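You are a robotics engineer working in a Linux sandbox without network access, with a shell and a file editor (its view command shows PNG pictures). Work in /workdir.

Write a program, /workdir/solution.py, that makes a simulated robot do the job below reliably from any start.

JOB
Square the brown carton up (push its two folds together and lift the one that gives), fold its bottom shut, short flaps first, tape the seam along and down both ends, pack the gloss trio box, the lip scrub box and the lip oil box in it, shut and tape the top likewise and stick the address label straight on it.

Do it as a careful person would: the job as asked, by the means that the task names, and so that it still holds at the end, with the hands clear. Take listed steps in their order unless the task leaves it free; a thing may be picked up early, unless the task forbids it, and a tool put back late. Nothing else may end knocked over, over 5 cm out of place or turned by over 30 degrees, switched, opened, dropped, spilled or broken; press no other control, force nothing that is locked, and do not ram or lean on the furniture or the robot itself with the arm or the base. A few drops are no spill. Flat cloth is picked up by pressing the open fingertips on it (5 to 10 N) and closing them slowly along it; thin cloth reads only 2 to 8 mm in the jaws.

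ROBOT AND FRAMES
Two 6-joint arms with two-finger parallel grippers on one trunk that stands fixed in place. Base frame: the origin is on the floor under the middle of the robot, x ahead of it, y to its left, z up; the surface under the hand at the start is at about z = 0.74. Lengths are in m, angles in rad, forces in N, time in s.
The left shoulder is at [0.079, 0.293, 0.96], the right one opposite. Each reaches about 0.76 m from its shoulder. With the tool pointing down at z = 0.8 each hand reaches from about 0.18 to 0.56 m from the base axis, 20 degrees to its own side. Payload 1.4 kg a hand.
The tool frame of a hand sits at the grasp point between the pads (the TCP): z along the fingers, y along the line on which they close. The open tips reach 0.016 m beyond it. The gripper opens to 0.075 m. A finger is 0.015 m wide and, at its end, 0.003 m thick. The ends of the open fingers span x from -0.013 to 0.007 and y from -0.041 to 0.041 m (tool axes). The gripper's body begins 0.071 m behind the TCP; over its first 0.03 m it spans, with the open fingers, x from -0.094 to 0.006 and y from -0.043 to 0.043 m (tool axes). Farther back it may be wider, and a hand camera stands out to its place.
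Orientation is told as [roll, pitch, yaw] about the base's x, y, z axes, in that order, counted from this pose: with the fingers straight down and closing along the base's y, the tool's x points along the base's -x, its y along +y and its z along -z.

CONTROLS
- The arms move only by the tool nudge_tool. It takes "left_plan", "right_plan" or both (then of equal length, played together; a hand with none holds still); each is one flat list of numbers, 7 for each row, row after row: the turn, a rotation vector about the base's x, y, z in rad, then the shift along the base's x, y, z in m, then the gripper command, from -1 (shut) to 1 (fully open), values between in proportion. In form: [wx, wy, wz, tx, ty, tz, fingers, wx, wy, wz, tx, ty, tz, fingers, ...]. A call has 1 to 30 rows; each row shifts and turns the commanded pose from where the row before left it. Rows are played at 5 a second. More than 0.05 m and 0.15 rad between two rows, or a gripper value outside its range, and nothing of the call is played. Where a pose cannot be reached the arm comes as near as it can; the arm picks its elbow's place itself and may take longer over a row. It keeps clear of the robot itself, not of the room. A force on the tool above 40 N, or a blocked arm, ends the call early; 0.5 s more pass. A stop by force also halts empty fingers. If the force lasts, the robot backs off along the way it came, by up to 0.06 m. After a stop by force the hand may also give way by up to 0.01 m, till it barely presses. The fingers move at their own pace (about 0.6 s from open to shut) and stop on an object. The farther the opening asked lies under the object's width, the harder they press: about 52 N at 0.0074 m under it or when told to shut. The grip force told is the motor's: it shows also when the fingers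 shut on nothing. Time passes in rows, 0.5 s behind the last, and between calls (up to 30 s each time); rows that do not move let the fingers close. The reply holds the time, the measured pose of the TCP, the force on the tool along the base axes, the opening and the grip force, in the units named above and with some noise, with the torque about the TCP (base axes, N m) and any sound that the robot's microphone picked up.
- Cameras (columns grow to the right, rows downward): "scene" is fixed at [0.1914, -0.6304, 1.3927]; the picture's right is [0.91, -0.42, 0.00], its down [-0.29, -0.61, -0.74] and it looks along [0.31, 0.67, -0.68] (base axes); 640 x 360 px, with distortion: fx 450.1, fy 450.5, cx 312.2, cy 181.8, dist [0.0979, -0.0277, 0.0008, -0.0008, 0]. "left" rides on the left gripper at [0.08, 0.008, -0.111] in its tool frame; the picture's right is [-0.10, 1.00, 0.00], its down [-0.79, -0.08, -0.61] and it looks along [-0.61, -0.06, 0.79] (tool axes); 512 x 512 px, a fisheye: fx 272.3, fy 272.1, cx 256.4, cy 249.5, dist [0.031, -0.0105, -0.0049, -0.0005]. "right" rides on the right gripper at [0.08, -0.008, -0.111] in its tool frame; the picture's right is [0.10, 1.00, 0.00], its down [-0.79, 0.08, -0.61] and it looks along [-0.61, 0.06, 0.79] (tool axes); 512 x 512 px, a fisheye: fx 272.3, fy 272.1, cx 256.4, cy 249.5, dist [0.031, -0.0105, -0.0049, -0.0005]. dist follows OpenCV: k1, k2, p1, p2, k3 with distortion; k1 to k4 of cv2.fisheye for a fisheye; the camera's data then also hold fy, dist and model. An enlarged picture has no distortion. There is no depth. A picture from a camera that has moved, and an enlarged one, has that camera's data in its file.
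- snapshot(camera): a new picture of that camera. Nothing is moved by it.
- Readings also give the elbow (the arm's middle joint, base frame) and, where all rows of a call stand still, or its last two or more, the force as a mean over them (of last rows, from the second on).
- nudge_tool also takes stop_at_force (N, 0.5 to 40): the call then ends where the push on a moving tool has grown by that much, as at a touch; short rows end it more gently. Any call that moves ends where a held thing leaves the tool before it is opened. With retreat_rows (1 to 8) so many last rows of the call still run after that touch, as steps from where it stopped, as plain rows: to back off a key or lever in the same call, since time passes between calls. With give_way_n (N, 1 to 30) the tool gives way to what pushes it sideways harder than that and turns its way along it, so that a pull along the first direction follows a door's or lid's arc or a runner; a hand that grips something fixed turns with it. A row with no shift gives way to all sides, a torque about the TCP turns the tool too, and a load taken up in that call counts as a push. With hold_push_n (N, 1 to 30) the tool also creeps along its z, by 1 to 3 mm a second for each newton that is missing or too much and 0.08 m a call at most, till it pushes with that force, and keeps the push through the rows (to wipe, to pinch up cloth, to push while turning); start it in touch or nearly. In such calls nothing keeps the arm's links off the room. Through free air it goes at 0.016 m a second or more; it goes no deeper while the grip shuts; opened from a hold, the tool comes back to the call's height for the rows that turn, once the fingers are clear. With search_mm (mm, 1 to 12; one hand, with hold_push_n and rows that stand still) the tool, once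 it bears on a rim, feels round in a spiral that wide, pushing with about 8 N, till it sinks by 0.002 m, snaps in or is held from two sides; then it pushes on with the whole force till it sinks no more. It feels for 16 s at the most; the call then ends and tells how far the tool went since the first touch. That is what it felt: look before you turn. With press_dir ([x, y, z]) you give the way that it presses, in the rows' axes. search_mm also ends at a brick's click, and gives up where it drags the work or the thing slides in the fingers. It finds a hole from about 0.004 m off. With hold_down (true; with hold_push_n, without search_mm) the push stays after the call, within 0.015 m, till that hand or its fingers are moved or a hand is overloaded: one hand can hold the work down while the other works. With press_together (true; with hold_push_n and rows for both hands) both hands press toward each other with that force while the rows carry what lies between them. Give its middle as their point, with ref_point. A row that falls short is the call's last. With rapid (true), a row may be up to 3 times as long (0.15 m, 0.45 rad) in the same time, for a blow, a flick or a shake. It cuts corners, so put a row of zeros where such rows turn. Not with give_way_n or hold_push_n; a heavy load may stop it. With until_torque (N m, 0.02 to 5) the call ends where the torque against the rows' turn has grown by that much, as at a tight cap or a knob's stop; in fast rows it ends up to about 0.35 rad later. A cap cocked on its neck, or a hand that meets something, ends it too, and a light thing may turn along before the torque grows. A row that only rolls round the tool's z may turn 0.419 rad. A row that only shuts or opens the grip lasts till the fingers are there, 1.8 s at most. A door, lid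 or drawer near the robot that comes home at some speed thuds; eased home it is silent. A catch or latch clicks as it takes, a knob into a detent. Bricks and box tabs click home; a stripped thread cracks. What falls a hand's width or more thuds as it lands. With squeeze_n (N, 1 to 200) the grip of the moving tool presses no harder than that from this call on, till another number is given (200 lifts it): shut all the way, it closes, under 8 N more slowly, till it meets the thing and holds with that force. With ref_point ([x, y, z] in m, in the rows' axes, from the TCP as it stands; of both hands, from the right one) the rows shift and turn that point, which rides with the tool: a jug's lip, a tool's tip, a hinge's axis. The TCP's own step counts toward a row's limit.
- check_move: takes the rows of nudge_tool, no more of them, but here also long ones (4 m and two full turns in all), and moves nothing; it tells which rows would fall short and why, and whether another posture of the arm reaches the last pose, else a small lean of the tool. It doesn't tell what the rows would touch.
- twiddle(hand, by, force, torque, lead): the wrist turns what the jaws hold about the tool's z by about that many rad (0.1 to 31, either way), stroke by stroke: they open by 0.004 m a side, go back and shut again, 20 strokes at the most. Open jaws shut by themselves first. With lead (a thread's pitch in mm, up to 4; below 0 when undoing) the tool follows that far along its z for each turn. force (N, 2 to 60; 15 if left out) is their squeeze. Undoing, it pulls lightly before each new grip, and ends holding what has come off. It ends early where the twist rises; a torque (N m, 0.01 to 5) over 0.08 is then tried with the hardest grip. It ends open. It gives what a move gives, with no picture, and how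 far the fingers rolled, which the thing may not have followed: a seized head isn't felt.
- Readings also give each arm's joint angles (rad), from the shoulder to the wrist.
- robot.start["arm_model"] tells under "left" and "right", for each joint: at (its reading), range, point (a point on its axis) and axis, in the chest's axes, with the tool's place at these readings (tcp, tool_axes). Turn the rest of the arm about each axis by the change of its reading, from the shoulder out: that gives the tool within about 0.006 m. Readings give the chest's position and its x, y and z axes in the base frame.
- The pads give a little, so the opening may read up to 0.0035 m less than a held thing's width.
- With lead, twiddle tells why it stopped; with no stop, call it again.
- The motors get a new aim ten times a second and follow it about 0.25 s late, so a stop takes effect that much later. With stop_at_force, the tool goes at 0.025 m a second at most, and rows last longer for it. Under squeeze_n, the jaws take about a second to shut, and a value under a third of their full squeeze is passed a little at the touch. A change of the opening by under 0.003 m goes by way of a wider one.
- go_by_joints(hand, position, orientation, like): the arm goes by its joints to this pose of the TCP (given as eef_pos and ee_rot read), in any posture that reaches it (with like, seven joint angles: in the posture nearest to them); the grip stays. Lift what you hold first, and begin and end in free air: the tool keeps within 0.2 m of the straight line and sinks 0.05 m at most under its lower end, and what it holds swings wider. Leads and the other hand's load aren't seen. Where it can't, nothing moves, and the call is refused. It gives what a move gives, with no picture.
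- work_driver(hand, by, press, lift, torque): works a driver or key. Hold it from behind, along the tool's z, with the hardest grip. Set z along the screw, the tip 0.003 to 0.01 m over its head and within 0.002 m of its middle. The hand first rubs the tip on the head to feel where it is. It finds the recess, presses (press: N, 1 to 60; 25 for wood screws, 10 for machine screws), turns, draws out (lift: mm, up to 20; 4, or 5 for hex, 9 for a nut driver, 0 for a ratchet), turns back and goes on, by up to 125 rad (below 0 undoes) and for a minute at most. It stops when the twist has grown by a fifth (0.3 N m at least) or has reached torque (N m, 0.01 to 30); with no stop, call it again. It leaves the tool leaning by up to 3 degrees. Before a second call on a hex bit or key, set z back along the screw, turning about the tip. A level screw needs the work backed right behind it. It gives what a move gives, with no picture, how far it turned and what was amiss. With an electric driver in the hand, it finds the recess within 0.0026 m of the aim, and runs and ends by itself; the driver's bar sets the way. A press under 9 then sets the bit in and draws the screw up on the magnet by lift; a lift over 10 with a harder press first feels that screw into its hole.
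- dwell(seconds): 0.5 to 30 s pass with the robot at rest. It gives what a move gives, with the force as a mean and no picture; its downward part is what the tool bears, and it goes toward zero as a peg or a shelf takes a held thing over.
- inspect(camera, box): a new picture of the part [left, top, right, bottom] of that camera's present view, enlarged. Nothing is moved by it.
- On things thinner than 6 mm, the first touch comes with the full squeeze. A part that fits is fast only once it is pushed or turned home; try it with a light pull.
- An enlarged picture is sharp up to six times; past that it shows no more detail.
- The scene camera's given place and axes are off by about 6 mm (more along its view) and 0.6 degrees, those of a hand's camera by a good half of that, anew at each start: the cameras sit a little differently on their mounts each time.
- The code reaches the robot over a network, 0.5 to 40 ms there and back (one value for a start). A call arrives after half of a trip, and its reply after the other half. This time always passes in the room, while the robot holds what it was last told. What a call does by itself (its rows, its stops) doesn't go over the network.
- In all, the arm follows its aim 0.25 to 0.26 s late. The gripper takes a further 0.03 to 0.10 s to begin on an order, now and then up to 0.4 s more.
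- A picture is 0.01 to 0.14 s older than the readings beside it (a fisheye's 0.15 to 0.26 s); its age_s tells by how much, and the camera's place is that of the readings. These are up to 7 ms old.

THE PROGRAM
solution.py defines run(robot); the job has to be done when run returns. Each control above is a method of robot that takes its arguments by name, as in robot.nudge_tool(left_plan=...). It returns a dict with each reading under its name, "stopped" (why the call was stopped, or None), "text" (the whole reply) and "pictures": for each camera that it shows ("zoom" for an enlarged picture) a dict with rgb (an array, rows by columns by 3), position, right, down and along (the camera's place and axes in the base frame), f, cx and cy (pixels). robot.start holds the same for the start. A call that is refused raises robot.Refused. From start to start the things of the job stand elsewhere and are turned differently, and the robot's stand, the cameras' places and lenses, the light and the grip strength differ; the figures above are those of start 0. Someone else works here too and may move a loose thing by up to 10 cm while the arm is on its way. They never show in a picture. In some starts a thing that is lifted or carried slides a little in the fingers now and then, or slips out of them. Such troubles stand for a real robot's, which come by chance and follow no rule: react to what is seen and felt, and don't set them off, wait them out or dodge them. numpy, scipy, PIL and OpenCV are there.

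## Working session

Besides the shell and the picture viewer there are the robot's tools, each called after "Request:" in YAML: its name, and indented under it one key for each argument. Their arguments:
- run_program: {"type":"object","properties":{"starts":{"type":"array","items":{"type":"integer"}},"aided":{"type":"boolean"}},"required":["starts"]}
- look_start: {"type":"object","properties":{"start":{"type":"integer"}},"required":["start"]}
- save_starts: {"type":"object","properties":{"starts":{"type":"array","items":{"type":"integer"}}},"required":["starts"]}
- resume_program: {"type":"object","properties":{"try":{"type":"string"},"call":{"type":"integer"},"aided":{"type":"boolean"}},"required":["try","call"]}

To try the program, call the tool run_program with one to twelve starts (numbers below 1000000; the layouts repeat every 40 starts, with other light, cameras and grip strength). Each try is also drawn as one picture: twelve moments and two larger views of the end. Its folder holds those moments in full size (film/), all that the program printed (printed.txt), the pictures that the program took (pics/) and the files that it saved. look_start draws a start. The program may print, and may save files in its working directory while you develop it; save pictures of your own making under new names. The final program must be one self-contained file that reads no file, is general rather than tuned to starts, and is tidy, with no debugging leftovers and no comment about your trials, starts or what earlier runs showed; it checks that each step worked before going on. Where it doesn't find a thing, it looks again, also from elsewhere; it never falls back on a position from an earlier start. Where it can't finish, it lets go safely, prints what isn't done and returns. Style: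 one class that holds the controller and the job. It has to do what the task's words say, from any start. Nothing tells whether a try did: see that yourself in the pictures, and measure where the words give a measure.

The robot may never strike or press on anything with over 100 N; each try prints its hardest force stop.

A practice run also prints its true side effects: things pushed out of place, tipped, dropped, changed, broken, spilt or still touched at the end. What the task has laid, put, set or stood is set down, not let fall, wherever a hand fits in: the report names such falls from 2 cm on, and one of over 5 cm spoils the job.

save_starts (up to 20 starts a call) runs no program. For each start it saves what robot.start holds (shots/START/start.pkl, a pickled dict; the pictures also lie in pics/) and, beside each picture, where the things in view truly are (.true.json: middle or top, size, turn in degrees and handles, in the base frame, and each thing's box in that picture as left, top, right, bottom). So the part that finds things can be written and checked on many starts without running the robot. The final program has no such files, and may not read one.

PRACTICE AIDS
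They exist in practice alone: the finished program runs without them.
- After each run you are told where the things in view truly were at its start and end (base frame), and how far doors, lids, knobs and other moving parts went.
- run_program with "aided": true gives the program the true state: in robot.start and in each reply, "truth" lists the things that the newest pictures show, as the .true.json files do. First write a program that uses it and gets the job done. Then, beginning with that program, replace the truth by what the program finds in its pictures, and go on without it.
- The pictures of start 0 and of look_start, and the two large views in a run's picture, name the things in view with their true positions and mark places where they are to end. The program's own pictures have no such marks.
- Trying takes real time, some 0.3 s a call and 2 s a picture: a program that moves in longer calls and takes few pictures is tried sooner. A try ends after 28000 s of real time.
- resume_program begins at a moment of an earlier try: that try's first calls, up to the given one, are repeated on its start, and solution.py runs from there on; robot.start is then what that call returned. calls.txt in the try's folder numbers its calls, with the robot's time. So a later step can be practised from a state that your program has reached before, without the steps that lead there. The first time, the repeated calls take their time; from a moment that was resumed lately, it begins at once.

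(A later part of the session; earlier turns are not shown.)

```bash
cd /workdir; cat src/d_see.py
```

```text
    # ------------------------------------------------------------ looking

    def view_of(self, h):
        picture, (p, R) = self.reading['pictures'][h], self.read_pose(h)
        axes = np.c_[picture['right'], picture['down'], picture['along']]
        self.mount[h] = Camera((picture['position'] - p) @ R, R.T @ axes,
                               [picture[k] for k in ('f', 'fy', 'cx', 'cy')] + list(picture['dist']))
        view = View(h, inverse(ARMS[h], p, R)[0], self.mount[h], np.log(picture['rgb'].astype(np.float32) + 8))
        camera, blind = self.camera(view), blind_spots(view.mount, opening(self.width(h)), view.image.shape[:2])
        centres, radii = self.balls(OTHER[h])
        sizes = 1.2 * camera.lens[0] * (radii + .012) / length(centres - camera.p)
        for pixel, size in zip(project(camera, centres), sizes):
            cv2.circle(blind, pixel.astype(int), int(size), 1, -1)
        view.image[blind > 0] = np.nan
        return view

    def snap(self, h):
        self.wait(.5)
        self.reading = {**self.reading, **self.robot.snapshot(camera=h)}
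        return self.view_of(h)

    def camera(self, view):
        return camera_of(view, self.error[view.hand])

    def perch(self, h, azimuth, pitch, z=1.01):
        """A waypoint high over the near part of the table; the azimuth counts outward."""
        out = heading(azimuth if h == 'left' else -azimuth)
        return Way(at_height(ARMS[h].root + out * .26, z), frame_zx(mix(-EZ, out, pitch), -out), 1)

    def rest(self, h):
        self.go(h, self.perch(h, -5 if h == 'left' else 25, 15))

    def glance(self, h, azimuth, pitch):
        self.go(h, self.perch(h, azimuth, pitch))
        return self.snap(h)

    def view_ways(self, h, centre, leans, distances):
        """Waypoints within easy reach from which the camera looks at the centre."""
        draws = self.rng.uniform((0, 0, leans[0], distances[0]), (360, 360, leans[1], distances[1]), (2500, 4))
        ways = [gaze_at(centre, mix(-EZ, heading(a), lean), distance, heading(b)) for a, b, lean, distance in draws]
        score = self.rate(h, [[way] for way in ways], room=.045)
        ways = [way for way, x in zip(ways, score) if x > min(.7, score.max() - .1)]
        if score.max() < .3:
            raise Trouble(f'the {h} camera cannot be brought near enough')
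        return ways, np.array([inverse(self.arm[h], way.p, way.R)[0] for way in ways])

    def look(self, h, points, leans=(0, 60), ignore=(), side=EZ):
        """A picture, rather from that side, in which as many of the points as may be are in clear sight."""
        centre = points.mean(0)
        ways, q = self.view_ways(h, centre, leans, length(points - centre).max() + vec(.13, .33))
        blind = cv2.dilate(blind_spots(self.mount[h], 1, (512, 512)), np.ones((25, 25)))
        cameras = [carried(self.mount[h], way.p, way.R) for way in ways]
        pixels = np.array([project(camera, points) for camera in cameras])
        columns, rows = np.moveaxis(np.clip(pixels, 10, 501).astype(int), -1, 0)
        lost = (blind[rows, columns] > 0) | (np.abs(pixels - 256) > 246).any(-1)
        solids = [box for name, box in self.room.items() if not name.startswith(('table', *ignore))]
        lost |= np.array([hidden(camera.p, points, solids) for camera in cameras])
        rays = np.array([camera.p - centre for camera in cameras])
        cost = lost.mean(1) + .12 * np.abs(q - self.target[h].q).max(1) + .7 * length(rays) - .3 * unit(rays) @ side
        self.go(h, ways[cost.argmin()])
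        return self.snap(h)

    def tints_at(self, view, points, solids=()):
        camera = self.camera(view)
        found = tints(colours(cv2.blur(view.image, (3, 3)), project(camera, points))) - self.wood[view.hand]
        found[hidden(camera.p, points, solids)] = np.nan
        return found

    def chart(self, views, colour, points):
        """How like the colour each point is, from -.5 to .5; 0 where it is not seen."""
        total, weights = 0, 1e-4
        for view in views:
            like = likeness(self.tints_at(view, points, [self.room['trunk']]), colour) - .5
            weight = np.isfinite(like) * unit(self.camera(view).p - points)[..., 2] ** 4
            total, weights = total + np.nan_to_num(like) * weight, weights + weight
        return (total / weights).astype(np.float32)

    def seek(self, name, views, guess, within, turns=None):
        """Where the thing's colours are best seen round the guess, and how well."""
        thing = THINGS[name]
        cell = .0035 + .015 * min(thing.half[:2])
        points = square_grid(int((within + thing.half.max()) / cell), cell) + guess.c
        allowed = length(points - guess.c) < within
        charts = [self.chart(views, mark.colour, points + EZ * mark.middle[2]) for mark in thing.marks]
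        if name == 'table':
            charts = [np.maximum(charts[0], -.1)]
        else:
            allowed &= self.on_table(points, 0)
        yaws = yaw_of(guess.R[:, 0]) + vec(*(thing.turns if turns is None else turns))
        score, index, yaw = best_match(charts, cell, thing.marks, yaws, allowed)
        return Box(points.reshape(-1, 3)[index], yawed(yaw), thing.half), score

    def fit(self, views, names, model, spreads, reach, wobble=WOBBLE):
        images = [(view.image, cut_out(view.image, self.wood[view.hand], names) if names else view.image) for view in views]
        return fit_edges(images, [self.camera(view) for view in views], model, spreads, reach, self.rng, wobble)

    def fit_thing(self, name, box, views, spread, reach, wobble=WOBBLE):
        """The thing's box, shifted and turned so that its edges lie on those in the pictures, and the fit."""
        def box_at(x):
            return Box(box.c + vec(x[0], x[1], 0), yawed(x[2]) @ box.R, box.half)

        def model(x, eye):
            edges, solids = THINGS[name].shape((eye - box.c) @ box.R)
            c, R, _ = box_at(x)
            return placed(edges, c, R), [moved(solid, c, R) for solid in solids]

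        fit = self.fit(views, THINGS[name].colours, model, vec(1, 1, .7 / box.half[0] / DEG) * spread, reach, wobble)
        return box_at(fit.x), fit

    def gauge(self, h, centre, count):
        """Pictures of the centre from postures that differ as much as they can."""
        ways, q = self.view_ways(h, centre, (0, 52), (.25, .4))
        J = np.array([np.c_[jacobian(self.arm[h], x), np.eye(6)[:, :2] * .5] for x in q]) * vec(10, 10, 10, 3, 3, 3)[:, None]
        known, chosen, views = np.eye(8), [], []
        for _ in range(count):
            gains = known + np.swapaxes(J, 1, 2) @ J
            chosen.append(np.argmax(np.linalg.slogdet(gains)[1] - 9 * np.isin(range(len(q)), chosen)))
            known = gains[chosen[-1]]
        for i in sorted(chosen, key=lambda i: q[i, 5]):
            self.go(h, ways[i])
            views.append(self.snap(h))
        self.rest(h)
        return views

    def calibrate(self, views, anew):
        """Finds the errors of the arms and their cameras from pictures of the flat carton."""
        start, sights = self.room['flat carton'], []
        if anew:
            guess = start._replace(R=self.table_top.R @ yawed(-90))
            boxes = [self.seek('flat carton', [view], guess, .13)[0] for view in views]
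            start = min(boxes, key=lambda box: np.median([apart(box, other) for other in boxes]))
        for view in views:
            box = self.seek('flat carton', [view], start, .1, range(-16, 17, 4))[0] if anew else start
            fit = self.fit_thing('flat carton', box, [view], 1e-6, 40 if anew else 20, WOBBLE * (12 if anew else 2.5))[1]
            if np.nanmean(fit.support) > .2 and np.isfinite(fit.support).mean() > .45:
                doubt = np.linalg.inv(fit.information[3:, 3:] + np.eye(6) * 1e3) + np.diag(WOBBLE * .7) ** 2
                camera = carried(fit.cameras[0], -box.c @ box.R, box.R.T)
                sights.append((view, camera, np.linalg.cholesky(np.linalg.inv(doubt))))
        if not sights:
            raise Trouble('the flat carton is not seen')

        def unpack(x):
            box = Box(start.c + vec(x[0], x[1], 0) * .1, yawed(x[2] * 20) @ start.R, start.half)
            return box, dict(zip(HANDS, x[3:].reshape(2, -1) * ERROR_SPREADS))

        def misses(x):
            (box, error), rows = unpack(x), []
            for view, camera, weights in sights:
                seen, due = carried(camera, box.c, box.R), camera_of(view, error[view.hand])
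                rows.append(np.r_[(due.p - seen.p) @ seen.R, turn_of(seen.R.T @ due.R)] @ weights)
            return np.array(rows)

        x = np.zeros(3 + 2 * len(ERROR_SPREADS))
        J = np.stack([(misses(step) - misses(x)) * 100 for step in np.eye(len(x)) * .01], -1)
        for _ in range(15):
            miss = misses(x)
            trust = 1 / (1 + (length(miss) / max(5, 1.5 * np.median(length(miss)))) ** 2)
            weighted = (J * trust[:, None, None]).reshape(-1, len(x))
            x -= np.linalg.solve(weighted.T @ weighted + np.eye(len(x)), weighted.T @ (miss * trust[:, None]).ravel() + x)
        if min(sum(sight[0].hand == h and off < 9 for sight, off in zip(sights, length(miss))) for h in HANDS) < 5:
            raise Trouble('the flat carton is not seen well enough to gauge the arms')
        self.room['flat carton'], self.error = unpack(x)
        for h in HANDS:
            self.arm[h] = arm_of(h, self.error[h])
            self.stay(h, 1)
        return length(miss)

    def on_table(self, points, margin):
        table = self.table_top
        return (np.abs((points - table.c) @ table.R)[..., :2] < table.half[:2] - margin).all(-1)

    def chart_room(self, views):
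        """Finds the table, with the walls and the clutter beside it, and the leaflet."""
        self.table_top = c, R, half = self.seek('table', views, block((.55, -.15, TABLE), (0, 0, 0)), .3)[0]
        self.room['side wall'] = moved(block((.3, half[1] + .2, 0), (1, .2, 1)), c, R)
        self.room['rear wall'] = moved(block((half[0] + .2, 0, 0), (.2, 1, 1)), c, R)
        self.room['clutter'] = moved(block((0, -half[1] - .3, 0), (.4, .24, .12)), c, R)
        c, R, _ = self.seek('leaflet', views, Box(c + R[:, 0] * .14, R @ yawed(-90), half), .16)[0]
        self.room['leaflet'] = moved(block((0, .02, .16), (.23, .025, .17)), c, R @ turn(-34 * DEG * EX))

    def gauge_wood(self, views):
        """The tint of the table's wood in each camera: it is brighter than most of what lies before the robot."""
        for h in HANDS:
            found = np.vstack([self.tints_at(view, square_grid(30, .01) * (.7, 1.2, 0) + (.45, -.12, TABLE)).reshape(-1, 3)
                               for view in views if view.hand == h])
            found = found[np.isfinite(found[:, 0])]
            low, high = np.percentile(found[:, 0], (55, 90))
            self.wood[h] = self.wood[h] + np.median(found[(found[:, 0] > low) & (found[:, 0] < high)], 0)

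    def overview(self, glances):
        self.rest('right')
        views = []
        for h in HANDS:
            views += [self.glance(h, *aim) for aim in glances[h]]
            self.rest(h)
        return views

    def find(self, name, views):
        """Seeks a thing all over the table, in further pictures if need be."""
        R = self.room[name].R if name in self.room else self.table_top.R @ yawed(-90)
        guess = Box(self.table_top.c + EZ * THINGS[name].half[2], R, THINGS[name].half)
        for glances in (None, FURTHER_GLANCES):
            views += self.overview(glances) if glances else []
            box, score = self.seek(name, views, guess, .7)
            if score > (.2 if name in ('label feeder', 'flat carton') else .3):
                self.room[name] = box
                return
        raise Trouble(f'the {name} is not found')

    def recognize(self, name, views):
        """Takes the thing's place from pictures that show it from near by; tells whether it was where it was thought."""
        before = self.room[name]
        box, score = self.seek(name, views, before, .13)
        box, fit = self.fit_thing(name, box, views, *((.004, 14) if name in BOXES else (.008, 24)))
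        if score < .24 or np.nanmean(fit.support) < .15:
            return None
        self.room[name] = box
        return apart(before, box)

    def locate(self, name, *hands):
        """Looks at a thing from near by, again if it has been moved, and all over the table if it is gone."""
        for _ in range(4):
            moved_by = self.recognize(name, [self.look(h, corners(self.room[name]), ignore=[name]) for h in hands])
            if moved_by is None:
                self.find(name, self.overview(GLANCES))
            elif moved_by < .045:
                return self.room[name]
        raise Trouble(f'the {name} is not seen clearly')

    def see_gun_in_hand(self):
        """Corrects the grasp by what the gun has slid and turned in the jaws."""
        view, (name, _, grasp, _, _), (p, R) = self.snap('right'), self.held['right'], self.pose('right')[:2]

        def grasp_at(x):
            return grasp._replace(p=grasp.p + vec(x[0], 0, x[1]), R=turn(EY * x[2] * DEG) @ grasp.R)

        def model(x, eye):
            axes = R @ grasp_at(x).R.T
            return placed(GUN_EDGES, p - axes @ grasp_at(x).p, axes), []

        fit = self.fit([view], [], model, vec(.005, .004, 1.5), 40, WOBBLE / 3)
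        self.hold('right', name, self.held['right'].origin, grasp_at(fit.x))

    def set_carton(self, carton):
        self.carton = carton
        self.room.pop('flat carton', None)
        self.room.update(panels(carton))

    def fit_carton(self, guess, views, skew, flaps):
        """How well a carton near the guess fits the pictures, and that carton; skew and flaps are these angles' spreads."""
        def carton_at(x):
            return settled(Carton(guess.c + vec(x[0], x[1], 0), yawed(x[2]) @ guess.R, guess.skew + x[3],
                                  guess.flaps + vec(x[4:], OPEN)))

        def model(x, eye):
            boxes = panels(carton_at(x)).values()
            return edges_of(boxes, .016), boxes

        fit = self.fit(views, [], model, np.r_[.02, .02, 8, skew, np.ones(4) * flaps], 80)
        points = model(fit.x, None)[0].points
        cells = np.vstack([np.rint(project(camera, points) / 20) + 1000 * i for i, camera in enumerate(fit.cameras)])
        support = np.full(len(cells), np.nan)
        np.fmax.at(support, np.unique(cells, axis=0, return_inverse=True)[1].ravel(), fit.support)
        return np.nanmean(support), carton_at(fit.x)

    def see_carton(self, others=(), skew=2, flaps=3):
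        """Takes the carton's place and angles from new pictures; it may also be in one of the other states."""
        for _ in range(3):
            states = [self.carton, *others]
            points = np.vstack([corners(box) for box in panels(self.carton).values()])
            views = [self.look(h, points, (25, 65), ['carton']) for h in HANDS]
            fits = [self.fit_carton(state, views, skew, flaps) for state in states]
            if max(support for support, _ in fits) < .45:
                for c, R, *angles in states * (24 // len(states)):
                    x, y, yaw = self.rng.normal(size=3) * (.06, .06, 12)
                    fits.append(self.fit_carton(Carton(c + vec(x, y, 0), yawed(yaw) @ R, *angles), views, skew, flaps))
            support, carton = max(fits, key=lambda fit: fit[0])
            self.set_carton(carton)
            if support > .38 and length(carton.c - states[0].c) < .05 and length(turn_of(carton.R @ states[0].R.T)) < .5:
                return views
        raise Trouble('the carton is not seen clearly')

    def bare_seam(self):
        """For places 5 mm apart, along the seam and down both ends: whether they look like the card beside them."""
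        (c, R, _, _), contrast = self.carton, np.nan
        along, across = np.meshgrid(np.linspace(-.145, .145, 59), (-.045, -.011, .011, .045))
        points = c + np.stack([np.clip(along, -.114, .114), across, TOP - np.maximum(np.abs(along) - .114, 0)], -1) @ R.T
        for h, k in zip(HANDS, (-1, 1)):
            view = self.look(h, points[:, along[0] * k > .02].reshape(-1, 3), (25, 65), side=R[:, 0] * k * 4 + EZ * 2)
            tint = self.tints_at(view, points, [Box(c, R, vec(.113, .083, .053))])
            contrast = np.fmax(contrast, length((tint[1:3] - tint[::3]) * (.3, 1, 1)).min(0))
        return contrast < .08

    def is_taped(self):
        return np.convolve(self.bare_seam(), np.ones(3)).max() < 3

    def is_packed(self, name):
        """Whether the box's colour is seen inside the carton."""
        c, R, _, _ = self.carton
        points = c + square_grid(20, .005) * (1, .7, 0) @ R.T
        view = self.look('left', points[::8, ::8].reshape(-1, 3), (0, 25))
        like = likeness(self.tints_at(view, points, panels(self.carton).values()), THINGS[name].colours[0])
        return np.nansum(like) > 25
```

```bash
cd /workdir; cat src/bb_things.py; cat src/z_dev.py
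```

```text
# ---------------------------------------------------------------- the things

# Half the size of a thing that stands on the table, its colours, its coloured rectangles, the turns at which it is sought,
# and a function that gives its edges and solids for an eye; all in its own frame.
Thing = namedtuple('Thing', 'half colours marks turns shape')
# A level rectangle of one colour; a framed one has another colour all round it.
Mark = namedtuple('Mark', 'colour middle half framed', defaults=(True,))


def block(centre, half):
    return Box(vec(*centre), np.eye(3), vec(*half))


def flat_shape(eye):
    """Edges and creases of the flat carton; x runs from the fold under its upper short wall to the other fold."""
    def at(x, y):
        return vec(x, y, min((x + .19) / .16, 1) * .0056)

    edges = [edge(at(.19, -.048), at(.19, .048), EX, STEP), edge(at(-.03, -.045), at(-.03, .045), EX, LINE)]
    for k in (1, -1):
        edges += [edge(at(.188, k * .052), at(.188, k * .128), EX, STEP),
                  edge(at(-.187, k * .0465), at(-.033, k * .0465), EY, LINE),
                  edge(at(-.027, k * .05), at(.187, k * .05), EY, LINE),
                  edge(at(-.03, k * .055), at(-.03, k * .125), EX, LINE)]
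        facing = (eye[1] * k - .13) / eye[2]
        if facing < 0:
            edges += [edge(at(-.027, k * .13), at(.187, k * .13), EY * k, STEP),
                      edge(at(-.187, k * .1265), at(-.033, k * .1265), EY * k, STEP)]
        else:
            edges += [edge(vec(-.187, k * .13, -.007), vec(.027, k * .13, -.007), EY * k, STEP)]
        if facing > .3:
            edges += [edge(at(-.027, k * .13), at(.187, k * .13), -EY * k, STEP)]
    height = -.007 * (eye[0] < -.19)
    return joined(edges + [edge(vec(-.189, -.125, height), vec(-.189, .125, height), -EX, STEP)]), []


def plain_box(colour, *half):
    box = block((0, 0, 0), half)
    return Thing(box.half, [colour], [Mark(colour, (0, 0, z), half[:2]) for z in (half[2], -half[2])],
                 np.arange(-90, 90, 9) * (.5 if half[0] == half[1] else 1), lambda eye: (edges_of([box], .007), [box]))


ROLLER, ROLL, GUN_WEIGHT = vec(.141, -.05, 0), vec(.036, .009, 0), 4.5
HANDLE = block((-.0915, -.017, 0), (.0615, .0105, .017))
GUN_EDGES = joined([circle(ROLL + EZ * .024, .052, 40), circle(ROLL + EZ * .0243, .036, 32),
                    circle(ROLL + EZ * .028, .0134, 12), circle(ROLLER + EZ * .025, .012, 12), edges_of([HANDLE], .009)])
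GUN_BALLS = np.array([[x, -.017, 0, .019] for x in (-.14, -.11, -.08, -.05)]
                     + [[*(ROLL + heading(a) * .026), .032] for a in range(0, 360, 60)]
                     + [[x, y, z, .012] for x, y in ((.141, -.05), (.118, -.034), (.1, -.02)) for z in (-.018, .018)])
LABEL = block((0, -.026, .0375), (.038, .057, .0002))
FEEDER = block((0, .004, 0), (.06, .055, .037))
BOXES = ('gloss trio box', 'lip scrub box', 'lip oil box')
THINGS = {
    'flat carton': Thing(vec(.19, .13, .007), ['card'], [Mark('card', (0, 0, 0), (.19, .13))], range(-88, 90, 4), flat_shape),
    'gloss trio box': plain_box('pink', .0525, .025, .013),
    'lip oil box': plain_box('yellow', .0475, .016, .016),
    'lip scrub box': plain_box('green', .026, .026, .02),
    'tape gun': Thing(vec(.154, .063, .029), ['red', 'tape', 'black'],
                      [Mark('red', (.036, .009, .026), (.034, .034)), Mark('red', (-.09, -.017, .015), (.06, .012))],
                      range(-180, 180, 6), lambda eye: (GUN_EDGES, [HANDLE, block(ROLL, (.04, .04, .022))])),
    'label feeder': Thing(vec(.06, .085, .038), ['white', 'black'],
                          [Mark('white', LABEL.c, LABEL.half[:2]), Mark('black', (0, .045, .037), (.055, .011), False)]
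                          + [Mark('black', (x, 0, .037), (.009, .05), False) for x in (-.05, .05)],
                          range(-90, 90, 6), lambda eye: (edges_of([LABEL, FEEDER], .009), [LABEL, FEEDER])),
    'label': plain_box('white', .057, .038, .0002),
    'table': Thing(vec(.36, .6, 0), [], [Mark('wood', (0, 0, 0), (.36, .6), False)], range(-60, 60, 2), None),
    'leaflet': Thing(vec(.21, .03, 0), [], [Mark('white', (0, .03, 0), (.21, .03)), Mark('wood', (0, -.015, 0), (.21, .015), False)],
                     range(-21, 22, 3), None)}

# The set-up carton: the middle of its walls; its axes, along its long walls, across them and along the tube; how far
# it is off square; and the angles of the two short and the two long flaps, at the upper and at the lower end.
Carton = namedtuple('Carton', 'c R skew flaps')
BOARD, FLAP, TOP = .0035, .08, .0535
# The angles of an end's flaps at the stages of shutting it.
STAGES = OPEN, *_ = (0, 0, 0, 0), (50, 50, 0, 0), (86, 86, 0, 0), (88, 88, 52, 52), (90, 90, 90, 90)


def panels(carton):
    """The carton's walls and flaps, by name."""
    (u, f, w), found = carton.R.T, {}
    across, square = mix(f, u, carton.skew), mix(u, -f, carton.skew)
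    for i, (middle, inward) in enumerate(((u * .11, -square), (u * -.11, square), (across * .08, -f), (across * -.08, f))):
        kind, width, height = ('short', .08, .0465) if i < 2 else ('long', .11, .05)
        side = np.cross(w, inward)
        found[f'carton wall {i}'] = Box(carton.c + middle - inward * BOARD / 2, np.stack([inward, side, w], 1),
                                        vec(BOARD / 2, width + .002, height))
        for end, out, angle in zip(('upper', 'lower'), (w, -w), carton.flaps[:, i]):
            along, face = mix(out, inward, angle), mix(inward, -out, angle)
            found[f'carton {end} {kind} flap {i}'] = Box(
                carton.c + middle + out * height + along * FLAP / 2 - face * BOARD / 2,
                np.stack([face, side, along], 1), vec(BOARD / 2, width - .002, FLAP / 2))
    return found


def settled(carton):
    """The carton, set down on the table."""
    lowest = min(box.c[2] - np.abs(box.R[2]) @ box.half for box in panels(carton).values())
    return carton._replace(c=carton.c + EZ * (TABLE - lowest))


def lying(flat, skew):
    """The tube that the flat carton makes when its lower wall stays in place."""
    u, w, _ = flat.R.T
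    return settled(Carton(flat.c - u * .08 * (1 + sin(skew)), np.c_[u, -EZ, w], skew, np.zeros((2, 4))))


def faced_up(carton):
    """A standing carton with the end that is on top as its upper end and its long axis pointing to the right."""
    c, R, skew, flaps = carton
    if R[2, 2] < -.5:
        R, skew, flaps = R * vec(1, -1, -1), -skew, flaps[::-1, [0, 1, 3, 2]]
    if R[2, 2] > .5 and R[:, 0] @ heading(-60) < 0:
        R, flaps = R * vec(-1, -1, 1), flaps[:, [1, 0, 3, 2]]
    return Carton(c, R, skew, flaps)


def on(box, grasp, lift=0, force=None):
    """The waypoint for a grasp that is given in the frame of the box."""
    return Way(box.c + box.R @ grasp.p + EZ * lift, box.R @ grasp.R, grasp.grip, force)


def between(a, b, share):
    """The box that is part of the way from a to b."""
    return Box(a.c + (b.c - a.c) * share, turn(turn_of(b.R @ a.R.T) * share) @ a.R, a.half)


def apart(a, b):
    """How far the farthest corner of a box lies from where it was."""
    return length(corners(a) - corners(b)).max()


def finger_on(h, box, hold, lift=0, force=None):
    """Shut fingers on a point of the box, leaning away from their arm's root and rolled as the hold tells."""
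    point, lean, roll = hold
    p = box.c + box.R @ point
    out = unit(at_height(p - ARMS[h].root, 0))
    return poke(p + EZ * lift, frame_zx(mix(-EZ, out, lean), -out) @ yawed(roll), -EZ, force)


def holds_at(points):
    return [(point, lean, roll) for point in points for lean in (10, 25, 38, 48, -12, -28) for roll in (0, 45, -45, 90, -90)]


def balls_of(name):
    """The balls that cover a thing that is carried, in its own frame."""
    return GUN_BALLS if name == 'tape gun' else np.c_[corners(block((0, 0, 0), THINGS[name].half - .008)), [.008] * 8]


def symmetries(name):
    """The turns that leave a small box as it was."""
    return range(0, 360, 90 if THINGS[name].half[0] == THINGS[name].half[1] else 180)


def grasps_on(name, leans):
    """The ways to take a small box across its width, in its own frame."""
    half = THINGS[name].half
    return [Way(EZ * max(.024 - half[2], half[2] - .004), frame_zy(mix(-EZ, heading(yaw), lean), heading(yaw + 90)), 1)
            for lean in leans for yaw in symmetries(name)]


def gun_grasps(side):
    """The ways to take the gun's handle: with the hand's camera toward the nose (-1) or away from it (1)."""
    return [Way(vec(-.045, -.017, -.004), frame_zy(mix(-EZ, EX, lean), EY * side), .6)
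            for lean in ((15, 20, 10) if side < 0 else (0, 10, 20, 30, -10, 40))]


# Balls that cover the flat carton, and these with the room that squaring it up takes.
FLAT_BALLS = np.array([[x, y, 0, .06] for x in np.linspace(-.15, .15, 5) for y in (-.09, 0, .09)])
SQUARING_BALLS = np.vstack([FLAT_BALLS, [[-.22, y, 0, .07] for y in (-.07, .07)], [[-.28, .045, .04, .07], [.2, 0, 0, .07]]])
ACROSS, ASLANT = -90, -32
FIRST_TOUCH = .038, 7
# Where a kind of work is best done: a place or that of other work, the carton's yaw, balls that cover the room that it takes,
# the least distance from the table's edge, and the greatest from the left arm's root.
Work = namedtuple('Work', 'wish yaw balls margin reach')
WORK = {'squaring': Work((.41, -.14), ACROSS, SQUARING_BALLS, .11, 1),
        'short flaps': Work((.39, -.01), ACROSS, np.array([[0, 0, 0, .17]]), .095, 1),
        'long flaps': Work((.42, -.04), ASLANT, np.array([[0, 0, 0, .19]]), .13, 1),
        'packing': Work('short flaps', ACROSS, np.array([[x, y, 0, .06] for x in (-.075, .075) for y in (-.045, .045)]), .085, .445)}
# Where the left hand works most easily.
HANDY = vec(.35, .26, TABLE)
# The leans of the hand that packs a box, and of the hand that only moves it.
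UPRIGHT = (0, 4, -4)
LEANING = UPRIGHT + (15, -15, 25, -25, 35, -35, 45, -45)
# Where each box lies in the carton: across it, and over its floor.
STOWAGE = {'gloss trio box': (-.028, 0), 'lip scrub box': (-.034, .026), 'lip oil box': (.034, 0)}
# Azimuth and pitch of the pictures that give the overview.
GLANCES = {'left': ((-40, 3), (-45, 44), (0, 14), (-10, 44)), 'right': ((-35, 8), (-25, 42), (20, 34), (45, 5))}
FURTHER_GLANCES = {'left': ((-70, 25), (-25, 25), (15, 0)), 'right': ((-5, 15), (50, 25), (75, 0))}



# ================================================================ development shim (not in the final program)
import builtins, pickle, sys, os, glob, time, traceback
np.set_printoptions(precision=4, suppress=True, linewidth=200)
LOG = None
def log(*a):
    builtins.print(*a, file=LOG, flush=True)
def I(x): return ','.join(str(int(round(v))) if np.isfinite(v) else 'nan' for v in np.ravel(x))
def plain(x):
    if isinstance(x, tuple) and hasattr(x, '_fields'): return {'__nt': type(x).__name__, 'v': [plain(v) for v in x]}
    if isinstance(x, dict): return {k: plain(v) for k, v in x.items()}
    if isinstance(x, (list, tuple)): return type(x)(plain(v) for v in x)
    return x
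def unplain(x):
    if isinstance(x, dict) and '__nt' in x: return globals()[x['__nt']](*[unplain(v) for v in x['v']])
    if isinstance(x, dict): return {k: unplain(v) for k, v in x.items()}
    if isinstance(x, (list, tuple)): return type(x)(unplain(v) for v in x)
    return x
def caller(n=1):
    f = sys._getframe(2); names = []
    while f and len(names) < n:
        if f.f_code.co_name not in ('play', 'move', 'go', 'snap', 'view_of', 'attempt', '<lambda>', '<listcomp>', 'look', 'glance', 'jaws', 'choose', 'choose_pair'): names.append(f'{f.f_code.co_name}:{f.f_lineno}')
        f = f.f_back
    return '<'.join(names)
def flat_true(T):
    a = []; b = []
    for k, p in (('', (0, 0)), (' left wall', (-.03, 0)), (' back wall', (.16, 0)), (' right wall', (.19, 0)), (' back top flap', (.16, .0905)), (' back bottom flap', (.16, -.0905)), (' front top flap', (0, .0905)), (' front bottom flap', (0, -.0905)), (' left top flap', (-.03, .087)), (' left bottom flap', (-.03, -.087)), (' right top flap', (.19, .087)), (' right bottom flap', (.19, -.087))):
        if 'brown carton' + k in T: a.append(complex(*p)); b.append(complex(*T['brown carton' + k]['centre'][:2]))
    if len(a) < 3: return None
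    a = np.array(a); b = np.array(b); r = ((b - b.mean()) * np.conj(a - a.mean())).sum(); r /= abs(r); c = b.mean() - r * (a.mean() - .08)
    return Box(vec(c.real, c.imag, TABLE + .007), yawed(np.angle(r) / DEG), THINGS['flat carton'].half)
SIDES = ('right', 'left', 'front', 'back')
def tube_true(T, old):
    """the true carton in its own frame (z toward the top); angles that are not listed stay as in old"""
    flaps = old.flaps.copy() if old else np.zeros((2, 4)); skew = old.skew if old else 0
    for e, end in enumerate(('top', 'bottom')):
        for i, side in enumerate(SIDES):
            if f'brown carton {side} {end} flap' in T: flaps[e, i] = T[f'brown carton {side} {end} flap']['now']
    for side, k in (('left', 1), ('right', 1), ('back', -1)):
        if f'brown carton {side} wall' in T: skew = k * (T[f'brown carton {side} wall']['now'] - 90)
    P = panels(Carton(0 * EZ, np.eye(3), skew, flaps)); a = []; b = []
    for i, side in enumerate(SIDES):
        kind = 'short' if i < 2 else 'long'
        for mine, name in ((f'carton wall {i}', f'brown carton {side} wall' if side != 'front' else 'brown carton'), (f'carton upper {kind} flap {i}', f'brown carton {side} top flap'), (f'carton lower {kind} flap {i}', f'brown carton {side} bottom flap')):
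            if name in T: a.append(P[mine].c); b.append(T[name]['centre'])
    if len(a) < 4: return None
    a = np.array(a); b = np.array(b); R = Rotation.align_vectors(b - b.mean(0), a - a.mean(0))[0].as_matrix()
    return Carton(b.mean(0) - R @ a.mean(0), R, skew, flaps)
def like(t, mine):
    """the true carton, with its axes named as in mine"""
    c, R, skew, flaps = t
    if R[:, 2] @ mine.R[:, 2] < 0: R, skew, flaps = R * vec(1, -1, -1), -skew, flaps[::-1, [0, 1, 3, 2]]
    if R[:, 0] @ mine.R[:, 0] < 0: R, flaps = R * vec(-1, -1, 1), flaps[:, [1, 0, 3, 2]]
    return Carton(c, R, skew, flaps)
class Spy:
    def __init__(s, robot): s.r, s.n, s.truth, s.start, s.Refused = robot, 0, {}, robot.start, robot.Refused; s.take(robot.start)
    def take(s, reply):
        s.fresh = {t['name']: t for t in reply.get('truth') or []}; s.truth.update(s.fresh)
        return reply
    def __getattr__(s, name):
        def call(**k):
            s.n += 1
            r = s.take(getattr(s.r, name)(**k))
            for m in re.findall('(left|right) hand out of reach.*?: (row.*)', r['text']): log('SHORT', s.n, caller(4).split('<', 1)[-1], *m)
            return r
        return call
class Dev(Packer):
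    USE_TRUTH = True
    def __init__(s, robot):
        super().__init__(Spy(robot)); s.pics = 0; s.frame = (0 * EZ, np.eye(3)); s.true_tube = None; s.first = 0; s.last_step = 99; s.seen = {}; s.sups = []
    def view_of(s, h):
        v = super().view_of(h); s.pics += 1; name = f'{s.pics:03d}_{h[0]}'; s.seen.update(s.robot.fresh)
        cv2.imwrite(name + '.png', s.reading['pictures'][h]['rgb'][:, :, ::-1])
        pickle.dump(plain(dict(view=v._replace(image=None), blind=np.packbits(np.isnan(v.image[..., 0])), truth=s.robot.truth, fresh=s.robot.fresh, state=s.state(), where=caller(3))), open(name + '.pkl', 'wb'))
        return v
    def state(s): return {k: v for k, v in s.__dict__.items() if k not in ('robot', 'reading', 'rng', 'seen', 'first', 'last_step')}
    def mine(s, x): return x._replace(c=s.frame[0] + s.frame[1] @ x.c, R=s.frame[1] @ x.R)
    def true_box(s, name, T):
        if name == 'flat carton': b = flat_true(T); return b and s.mine(b)
        t = T.get(name.replace('tape', 'red tape'))
        if name == 'label feeder':
            t = T.get('address label')
            return t and s.mine(Box(vec(*t['centre']) - yawed(t['yaw']) @ LABEL.c, yawed(t['yaw']), THINGS[name].half))
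        return t and s.mine(Box(vec(*t['centre']), yawed(t['yaw']), THINGS[name].half))
    def miss(s, name, T):
        t, b = s.true_box(name, T), s.room[name]
        if not t: return '?'
        return f"{I((b.c - t.c)[:2] * 1e3)} {wrap(yaw_of(b.R[:, 0]) - yaw_of(t.R[:, 0]), 90 if 'scrub' in name else 180 if 'box' in name else 360):.1f}"
    def calibrate(s, views, anew):
        miss = super().calibrate(views, anew); t = flat_true(s.robot.truth); b = s.room['flat carton']
        if t: R = b.R @ t.R.T; s.frame = (b.c - R @ t.c, R); log('cal', len(views), I(miss), 'frame', I((b.c - t.c) * 1e3), round(yaw_of(R[:, 0]), 1))
        return miss
    def seek(s, name, views, guess, within, turns=None):
        r = super().seek(name, views, guess, within, turns); s.score = r[1]; return r
    def fit(s, *a, **k):
        r = super().fit(*a, **k); s.support = np.nanmean(r.support); return r
    def find(s, name, views):
        try: super().find(name, views)
        except Trouble:
            t = s.true_box(name, s.robot.truth); log('NOT FOUND', name)
            if not (t and s.USE_TRUTH): raise
            s.room[name] = t
        log('find', name, round(s.score, 2), s.miss(name, s.robot.truth), 'at', I(s.room[name].c[:2] * 1e3), I(yaw_of(s.room[name].R[:, 0])))
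    def recognize(s, name, views):
        r = super().recognize(name, views); T = s.seen; s.seen = {}
        log(f'  #{s.pics} recognize', name, f'{s.score:.2f} {s.support:.2f} moved', r and round(r * 1e3), 'err', s.miss(name, T), 'at', I(s.room[name].c[:2] * 1e3), I(yaw_of(s.room[name].R[:, 0])), caller())
        return r
    def look(s, h, *a, **k):
        if sys._getframe(2).f_code.co_name != 'x' and h == 'left': s.seen = {}
        return super().look(h, *a, **k)
    def fit_carton(s, *a):
        r = super().fit_carton(*a); s.sups.append(r[0]); return r
    def is_packed(s, name):
        r = super().is_packed(name); t = tube_true(s.robot.fresh, s.true_tube); T = s.robot.truth
        if t: t = like(t, s.carton._replace(R=s.frame[1].T @ s.carton.R))
        log(f'  #{s.pics} packed', r, *[f"{n.split()[1]} {I((vec(*T[n]['centre']) - t.c) @ t.R * 1e3)} {wrap(T[n]['yaw'] - yaw_of(t.R[:, 0]), 90):.0f}" for n in BOXES if t and n in s.robot.fresh])
        return r
    def show(s, c): return f"{I(c.c * 1e3)} u{I(c.R[:, 0] * 100)} skew {c.skew:.0f} flaps {I(c.flaps[0])}/{I(c.flaps[1])}"
    def see_carton(s, *a, **k):
        guess = s.carton; s.seen = {}; s.sups = []; r = super().see_carton(*a, **k); s.support = max(s.sups[-len(a[0]) - 1:] if a and len(s.sups) < 20 else s.sups); t = tube_true(s.seen, s.true_tube); c = s.carton
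        if t:
            s.true_tube = t; t = like(s.mine(t), c); rot = turn_of(c.R @ t.R.T) / DEG
            log(f'  #{s.pics} carton true', s.show(t), f'| guess off {I((guess.c - t.c) * 1e3)} {I(turn_of(guess.R @ t.R.T) / DEG)} | fit {s.support:.2f}/{len(s.sups)} err', I((c.c - t.c) * 1e3), I(rot), f'{c.skew - t.skew:.0f}', I(c.flaps[0] - t.flaps[0]), caller())
            if s.USE_TRUTH and (length(c.c - t.c) > .012 or length(rot) > 5 or abs(c.skew - t.skew) > 6 or np.abs(c.flaps[0] - t.flaps[0]).max() > 15):
                s.set_carton(t._replace(R=turn(-rot * DEG * vec(-1, -1, 0)) @ t.R if length(rot[:2]) < 5 else t.R)); log('     (truth used)')
        else: log(f'  #{s.pics} carton fit', s.show(c), f'{s.support:.2f}', caller())
        return r
    def play(s, targets):
        try: super().play(targets)
        except Trouble:
            log('STOP', caller(2), s.reading['time_s'], s.reading['stopped']); log({h: [I(t[h].q / DEG) for t in targets[::4]] for h in targets[0]}, {h: I(s.joints(h) / DEG) for h in HANDS}); raise
        ang = ' '.join(''.join(w[0] for w in k.split()[2:]) + f"={t['now']:.0f}" for k, t in s.robot.fresh.items() if 'now' in t and abs(t['now']) > 3)
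        builtins.print(s.robot.n, f"t{s.reading['time_s']:.0f}", caller(2), *[f"{h[0]}:{I(s.pose(h).p * 1e3)} lag{I(s.lag(h) * 1e3)} F{I(s.reading[h + '_force'])} w{s.width(h) * 1e3:.0f} q{I(s.joints(h) / DEG)}" for h in targets[0]], ang, *re.findall('heard: .*', s.reading['text']), file=MOVES, flush=True)
    def roll_on(s, hold, along, over, pitch, *a):
        r = super().roll_on(hold, along, over, pitch, *a); at = s.gun_way(0, 0, 0).at
        builtins.print('     roller aim', I((along * 1e3, over * 1e3, pitch)), 'at', I(vec(*r) * 1e3), 'side', I(s.lag('right', at) @ s.carton.R[:, 1] * 1e3), s.true_roller(), file=MOVES, flush=True)
        return r
    def true_roller(s):
        T = s.robot.fresh; g = T.get('red tape gun'); t = tube_true(T, s.true_tube)
        if not (g and t and g.get('handles')): return ''
        t = like(t, s.carton._replace(R=s.frame[1].T @ s.carton.R)); hd = g['handles'][0]; hd = hd['at'] if isinstance(hd, dict) and 'at' in hd else hd
        try: a = (vec(*g['centre']) - t.c) @ t.R * (-1, 1, 1); b = (vec(*hd) - t.c) @ t.R * (-1, 1, 1)
        except Exception: return str(g)
        d = a - b; ang = np.arctan2(d[2], d[0]) - np.arctan2(-.017, -.0915) - np.pi
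        return f"| true gun c {I(a * 1e3)} handle {I(b * 1e3)} carton {I((s.mine(t).c - s.carton.c) @ s.carton.R * 1e3)} {I(turn_of(s.mine(t).R @ s.carton.R.T) / DEG)}"
    def bare_seam(s):
        r = super().bare_seam(); log(f'  #{s.pics} seam', ''.join('.' if x else '#' for x in r)); return r
    def steps(s): return super().steps()[s.first:s.last_step + 1]
    def mark(s, i, name):
        pickle.dump(plain(dict(state=s.state(), truth=s.robot.truth, n=s.robot.n)), open(f'step{i}.pkl', 'wb'))
        for f in (LOG, MOVES): builtins.print(f"STEP {i} {name} call {s.robot.n} t{s.reading['time_s']:.0f} real {time.time() - T0:.0f}", file=f, flush=True)
    def attempt(s, name, step):
        i = [x[0] for x in Packer.steps(s)].index(name); s.mark(i, name)
        def logged():
            try: step()
            except Trouble as t: log('TROUBLE', t, [f'{x.name}:{x.lineno}' for x in traceback.extract_tb(t.__traceback__)[1:]]); raise
        r = super().attempt(name, logged)
        if r and i == s.last_step: s.mark(i + 1, 'next')
        return r
def run(robot):
    global LOG, MOVES, T0
    LOG = open('log.txt', 'w'); MOVES = open('moves.txt', 'w'); T0 = time.time()
    global FIRST_TOUCH
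    k = int(re.findall(r'start(\d+)', os.getcwd() + ' start0')[0]); FIRST_TOUCH = [(.038, 7), (.048, 7), (.038, 4.5)][k % 3]; log('variant', os.getcwd(), FIRST_TOUCH)
    s = Dev(robot); s.last_step = LAST
    if RESUME:
        d = unplain(pickle.load(open(f'/workdir/runs/{RESUME[0]}/step{RESUME[1]}.pkl', 'rb'))); s.__dict__.update(d['state']); s.first = RESUME[1]; s.robot.n = d.get('n', 316); s.robot.truth = {**d['truth'], **s.robot.truth}
    try: s.work()
    except Exception: log(traceback.format_exc()); raise
    finally: log(f"END call {s.robot.n} t{s.reading['time_s']:.0f} real {time.time() - T0:.0f}")
```

```bash
cd /workdir; sed -n 1,225p src/a_base.py | grep -v '^$'
```

```text
"""Squares up a flat carton, shuts and tapes its bottom, packs three boxes, shuts and tapes its top and labels it.
Lengths are in m. Angles are in degrees, except joint angles and rotation vectors, which are in rad.
"""
import re
from collections import namedtuple
from contextlib import suppress
from functools import cache, partial, reduce
from itertools import product
import cv2
import numpy as np
from scipy.ndimage import gaussian_filter1d, maximum_filter1d
from scipy.spatial.transform import Rotation
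EX, EY, EZ = np.eye(3)
DEG = np.pi / 180
HANDS = ('left', 'right')
OTHER = {'left': 'right', 'right': 'left'}
TABLE = .74
class Trouble(Exception):
    """A step did not go as it should."""
# ---------------------------------------------------------------- geometry
Box = namedtuple('Box', 'c R half')
def vec(*values):
    return np.array(values, float)
def dot(a, b):
    return np.einsum('...i,...i', a, b)
def length(v):
    return np.sqrt(dot(v, v))
def unit(v):
    return v / (length(v)[..., None] + 1e-12)
def cos(angle):
    return np.cos(angle * DEG)
def sin(angle):
    return np.sin(angle * DEG)
def mix(a, b, angle):
    """The direction a, turned by the angle toward the direction b, which is square to it."""
    return a * cos(angle) + b * sin(angle)
def heading(angle):
    return mix(EX, EY, angle)
def yaw_of(v):
    return np.arctan2(v[1], v[0]) / DEG
def wrap(angle, period=360):
    return (angle + period / 2) % period - period / 2
def turn(rotation_vector):
    return cv2.Rodrigues(np.asarray(rotation_vector, float))[0]
def turn_of(R):
    return Rotation.from_matrix(R).as_rotvec()
def yawed(angle):
    return turn(EZ * angle * DEG)
def frame_zx(z, x):
    z = unit(z)
    x = unit(x - z * (x @ z))
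    return np.c_[x, np.cross(z, x), z]
def frame_zy(z, y):
    return frame_zx(z, np.cross(y, z))
def at_height(p, z):
    return vec(p[0], p[1], z)
def box_gap(box, points):
    d = np.abs((points - box.c) @ box.R) - box.half
    return length(np.maximum(d, 0)) + np.minimum(reduce(np.maximum, d.T).T, 0)
def corners(box):
    return box.c + (box.half * list(product((-1, 1), repeat=3))) @ box.R.T
def ball_gap(a, b):
    return (length(a[0][..., :, None, :] - b[0][..., None, :, :]) - a[1][:, None] - b[1]).min((-1, -2))
# ---------------------------------------------------------------- the arms
# Where an arm's first joint lies, and the axes of its mount.
Arm = namedtuple('Arm', 'root R')
ARMS = {'left': Arm(vec(.06, .3, .96), np.eye(3)), 'right': Arm(vec(.06, -.3, .96), np.eye(3))}
SHOULDER, UPPER_ARM, FOREARM, WRIST, HAND, HAND_OFFSET, ELBOW_BEND = .02, .264, .2523, .0739, .1664, .044, 13.76 * DEG
LIMITS = np.array([[-140, 140], [-88, 118], [14, 175], [-88, 88], [2, 178], [-118, 118]]) * DEG
STIFFNESS = vec(80, 80, 80, 10, 10, 10)
FRICTION = vec(.42, 1.05, 1, 1.15, .9, .78) * DEG
TIP = vec(0, 0, .016)
LENS = vec(.08, 0, -.111)
FINGER_BALLS = np.array([[0, .002, .011, .005], [-.005, .003, -.003, .008], [-.002, .005, -.02, .008],
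                         [-.022, .005, -.022, .009], [-.006, .01, -.042, .012], [-.024, .01, -.042, .012],
                         [-.045, .01, -.045, .012]])
PALM_BALLS = np.array([[x, y, -.072, .018] for x in (-.079, -.044, -.009) for y in (-.028, 0, .028)]
                      + [[-.044, 0, z, .032] for z in (-.11, -.14, -.17)]
                      + [[.035, 0, -.11, .02], [.085, 0, -.12, .024]])
FINGER_ENDS = [0, 1, 2, 3, 7, 8, 9, 10]
# A waypoint: pose of the TCP, grip command, and the force that the tool is to exert at its point `at`.
Way = namedtuple('Way', 'p R grip force at', defaults=(None, None, None, None, TIP))
# A joint target: angles, the side on which each joint's friction lies, the wrench to exert, grip command.
Target = namedtuple('Target', 'q side wrench grip')
# What a hand holds: its name, where it lay, the grasp in its frame, the balls that cover it in the tool's frame, its weight.
Load = namedtuple('Load', 'name origin grasp balls weight')
def forward(arm, q):
    """Position and axes of the TCP, and a point on and the direction of each joint's axis."""
    q1, q2, q3, q4, q5, q6 = np.moveaxis(np.asarray(q, float), -1, 0)[..., None]
    ahead, left, high = arm.R.T
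    out, side = np.cos(q1) * ahead + np.sin(q1) * left, np.cos(q1) * left - np.sin(q1) * ahead
    def lean(angle):
        return np.cos(angle) * high + np.sin(angle) * out
    shoulder = arm.root + SHOULDER * out
    elbow = shoulder + UPPER_ARM * lean(q2)
    wrist = elbow + FOREARM * lean(q2 + q3 - ELBOW_BEND)
    link, up = lean(q2 + q3 + q4), lean(q2 + q3 + q4 - np.pi / 2)
    knuckle = wrist + WRIST * link
    z, across = link * np.sin(q5) + side * np.cos(q5), side * np.sin(q5) - link * np.cos(q5)
    x, y = across * np.sin(q6) - up * np.cos(q6), across * np.cos(q6) + up * np.sin(q6)
    return (knuckle + HAND * z + HAND_OFFSET * x, np.stack([x, y, z], -1),
            np.stack([arm.root + 0 * out, shoulder, elbow, wrist, knuckle, knuckle], -2),
            np.stack([high + 0 * out, side, side, side, -up, z], -2))
def inverse(arm, p, R):
    """Joint angles for a pose, and their least distance from a limit (below 0: out of reach)."""
    x, y, z = np.moveaxis(arm.R.T @ R, -1, 0)
    knuckle = (p - arm.root) @ arm.R - HAND * z - HAND_OFFSET * x
    q1 = np.arctan2(knuckle[..., 1], knuckle[..., 0])
    c, s = np.cos(q1)[..., None], np.sin(q1)[..., None]
    out, side = c * EX + s * EY, c * EY - s * EX
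    link = np.arctan2(-z[..., 2], dot(z, out)) + np.pi / 2
    r, t = dot(knuckle, out) - SHOULDER - WRIST * np.sin(link), knuckle[..., 2] - WRIST * np.cos(link)
    stretch = (r * r + t * t - UPPER_ARM ** 2 - FOREARM ** 2) / (2 * UPPER_ARM * FOREARM)
    bend = np.arccos(np.clip(stretch, -1, 1))
    q2 = np.arctan2(r, t) - np.arctan2(FOREARM * np.sin(bend), UPPER_ARM + FOREARM * np.cos(bend))
    q3 = bend + ELBOW_BEND
    up = np.sin(link)[..., None] * EZ - np.cos(link)[..., None] * out
    q = np.stack([q1, q2, q3, link - q2 - q3, np.arccos(np.clip(dot(z, side), -1, 1)),
                  np.arctan2(dot(y, up), -dot(x, up))], -1)
    return q, np.minimum(q - LIMITS[:, 0], LIMITS[:, 1] - q).min(-1) - np.maximum(stretch - 1, 0)
def jacobian(arm, q):
    p, _, points, axes = forward(arm, q)
    return np.vstack([np.cross(axes, p - points).T, axes.T])
def arm_balls(arm, q, grip, held=None):
    """Centres and radii of the balls that cover the hand, the arm and what is held."""
    p, R, points, axes = forward(arm, q)
    finger = FINGER_BALLS + vec(0, .01875 * (grip + 1), 0, 0)
    local = np.vstack([finger, finger * vec(1, -1, 1, 1), PALM_BALLS] + ([] if held is None else [held]))
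    t = np.linspace(.2, 1, 5)[:, None]
    centres = [p[..., None, :] + local[:, :3] @ np.swapaxes(R, -1, -2), points[..., 4:5, :] - .06 * axes[..., 4:5, :]]
    centres += [points[..., i:i + 1, :] * (1 - t) + points[..., i + 1:i + 2, :] * t for i in (2, 1)]
    return np.concatenate(centres, -2), np.r_[local[:, 3], .04, [.042] * 5, [.05] * 5]
def opening(width):
    """The grip command that opens the jaws this wide."""
    return min(width / .0375 - 1, 1)
def tip(p, R, grip=None, force=None, at=TIP):
    """The waypoint that puts the tool's point `at` at p."""
    return Way(p - R @ at, R, grip, force, at)
def poke(p, R, way, force=None):
    """Shut fingers, with the corner of their tip that leads along `way` at p."""
    return tip(p, R, -1, force, TIP + np.clip(3 * way @ R, -1, 1) * vec(.006, .003, 0))
def shifted(way, shift):
    return way._replace(p=way.p + shift)
def fan(z, x, spreads=(12, 24), rolls=range(0, 360, 30)):
    """Tool orientations round the direction z, the nearest first."""
    tilts = [0 * EX] + [heading(way) * spread * DEG for spread in spreads for way in range(0, 360, 45)]
    return [frame_zx(z, x) @ turn(tilt) @ yawed(roll) for tilt in tilts for roll in rolls]
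def pace(rows, gentle_end):
    """The fractions of a stretch that are done after each row."""
    done = np.cumsum([1] * int(np.ceil(rows - .999)) + [.6, .3, .1] if gentle_end and rows > 1.5
                     else [1] * int(np.ceil(rows - 1e-6)))
    return done / done[-1]
```

```bash
cd /workdir; cat fq.py; python3 fq.py 055 long l | head -40
```

```text
import sys,re,glob,numpy as np
run=sys.argv[1]; kind=sys.argv[2]; hand=sys.argv[3]
for d in sorted(glob.glob(f'runs/{run}_start*')):
    out=[];last=None;step=0
    for l in open(d+'/moves.txt'):
        if l.startswith('STEP'): step=int(l.split()[1]); last=None; continue
        if not (f'fold_{kind}_flaps' in l and 'fold_pair' in l): continue
        hs=re.findall(r'([lr]):(\S+) lag(\S+) F(\S+)',l); ang=dict(re.findall(r'(\w+)=(-?\d+)',l)); e='b' if step<8 else 't'
        if len(hs)<2: continue
        key=(step,hs[0][0]); v=lambda s: np.array(list(map(float,s.split(','))))
        if key!=last and key[1]==hand: out.append(f"\n {d[-3:]} S{step}:"); k=0
        last=key
        if key[1]!=hand: continue
        k+=1
        if k>6: continue
        i=np.array([-.53,-.85,0]) if kind=='long' else np.array([0,-1.,0]); i=i if hand=='l' else -i
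        a=ang.get(({'l':'b','r':'f'} if kind=='long' else {'l':'l','r':'r'})[hand]+e+'f','0') if kind=='long' else ang.get('l'+e+'f','0')+'/'+ang.get('r'+e+'f','0')
        out.append(f" {a}({v(hs[0][2])@i:.0f},{v(hs[0][2])[2]:.0f}|{v(hs[1][2])@i:.0f})")
    print(''.join(out),end='')
print()

 120 S5: 0(4,-3|0) 8(3,21|4) 11(24,14|2) 11(27,8|-4) 0(20,8|-14) 0(16,1|-22)
 120 S5: 0(3,-3|-1) 12(-2,11|4) 26(11,6|4) 48(11,5|2) 68(8,3|-2) 86(3,1|-6)
 120 S12: 0(1,0|-1) 11(-3,18|4) 17(18,10|3) 38(14,7|1) 55(12,3|-3) 79(1,0|-3)
 121 S5: 0(1,2|-0) 10(-3,17|5) 13(18,9|2) 24(22,7|1) 49(14,6|-1) 71(3,-1|-4)
 121 S12: 0(-0,4|-2) 11(-3,19|5) 17(17,11|4) 36(16,7|2) 57(11,4|-2) 70(3,-4|-7)
 125 S5: 0(1,2|0) 12(0,15|4) 14(22,9|2) 38(15,10|2) 62(17,8|-0) 88(-16,3|-1)
 125 S12: 0(-0,4|-3) 10(1,26|2) 12(24,18|1) 14(26,11|-7) 21(26,7|-8) 51(15,7|-10)
 132 S5: 0(3,3|-1) 10(2,19|3) 11(25,16|1) 11(32,14|-3) 11(32,12|-8) 12(33,6|-13)
 132 S5: 0(1,2|-2) 9(1,17|2) 7(25,19|0) 7(33,18|-4) 7(30,6|-11) 6(31,8|-14)
 132 S5: 0(0,1|-0) 12(-3,11|2) 33(8,9|1) 59(9,10|0) 85(7,6|-2) 89(-14,2|-2)
 133 S5: 0(1,2|-1) 10(1,19|2) 13(23,14|1) 11(30,13|-4) 12(30,4|-8) 12(19,-1|-18)
 133 S5: 0(-1,1|-3) 12(-3,15|1) 26(11,10|0) 50(10,10|0) 74(5,5|-4) 81(3,1|-5)
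 133 S12: 0(1,2|-1) 14(-6,12|3) 27(7,8|1) 49(7,7|1) 77(3,9|-1) 80(1,2|-1)
 135 S5: 0(3,3|0) 8(5,31|4) 9(25,17|1) 9(31,9|-3) 3(25,8|-12) 0(24,6|-18)
 135 S5: 0(1,1|-1) 10(1,21|3) 12(25,20|1) 12(32,10|-3) 14(25,3|-11) 14(23,3|-17)
 135 S5: 0(1,0|0) 14(-4,2|3) 34(2,2|3) 58(3,6|1) 90(4,13|1) 90(4,6|0)
 137 S5: 0(4,2|-1) 13(-1,15|3) 18(22,13|3) 26(27,8|1) 49(15,3|-2) 65(16,2|-3)
 137 S12: 0(1,2|-1) 13(-2,15|1) 30(10,11|0) 53(12,11|-1) 77(8,8|-2) 88(-2,7|-4)
 138 S5: 0(2,1|-1) 9(6,24|2) 10(25,21|-1) 10(25,12|-8) 9(30,11|-9) 0(23,9|-19)
 138 S5: 0(-1,-2|-2) 13(-1,14|2) 17(23,15|1) 19(29,8|-3) 43(16,5|-6) 59(16,3|-6)
 140 S5: 0(0,2|-1) 10(2,21|3) 13(25,17|3) 14(30,8|-3) 27(26,7|-5) 56(20,8|-6)
 142 S5: 0(2,1|-2) 10(1,17|3) 17(23,13|2) 39(18,11|1) 60(13,4|-4) 78(-4,-4|-7)
```

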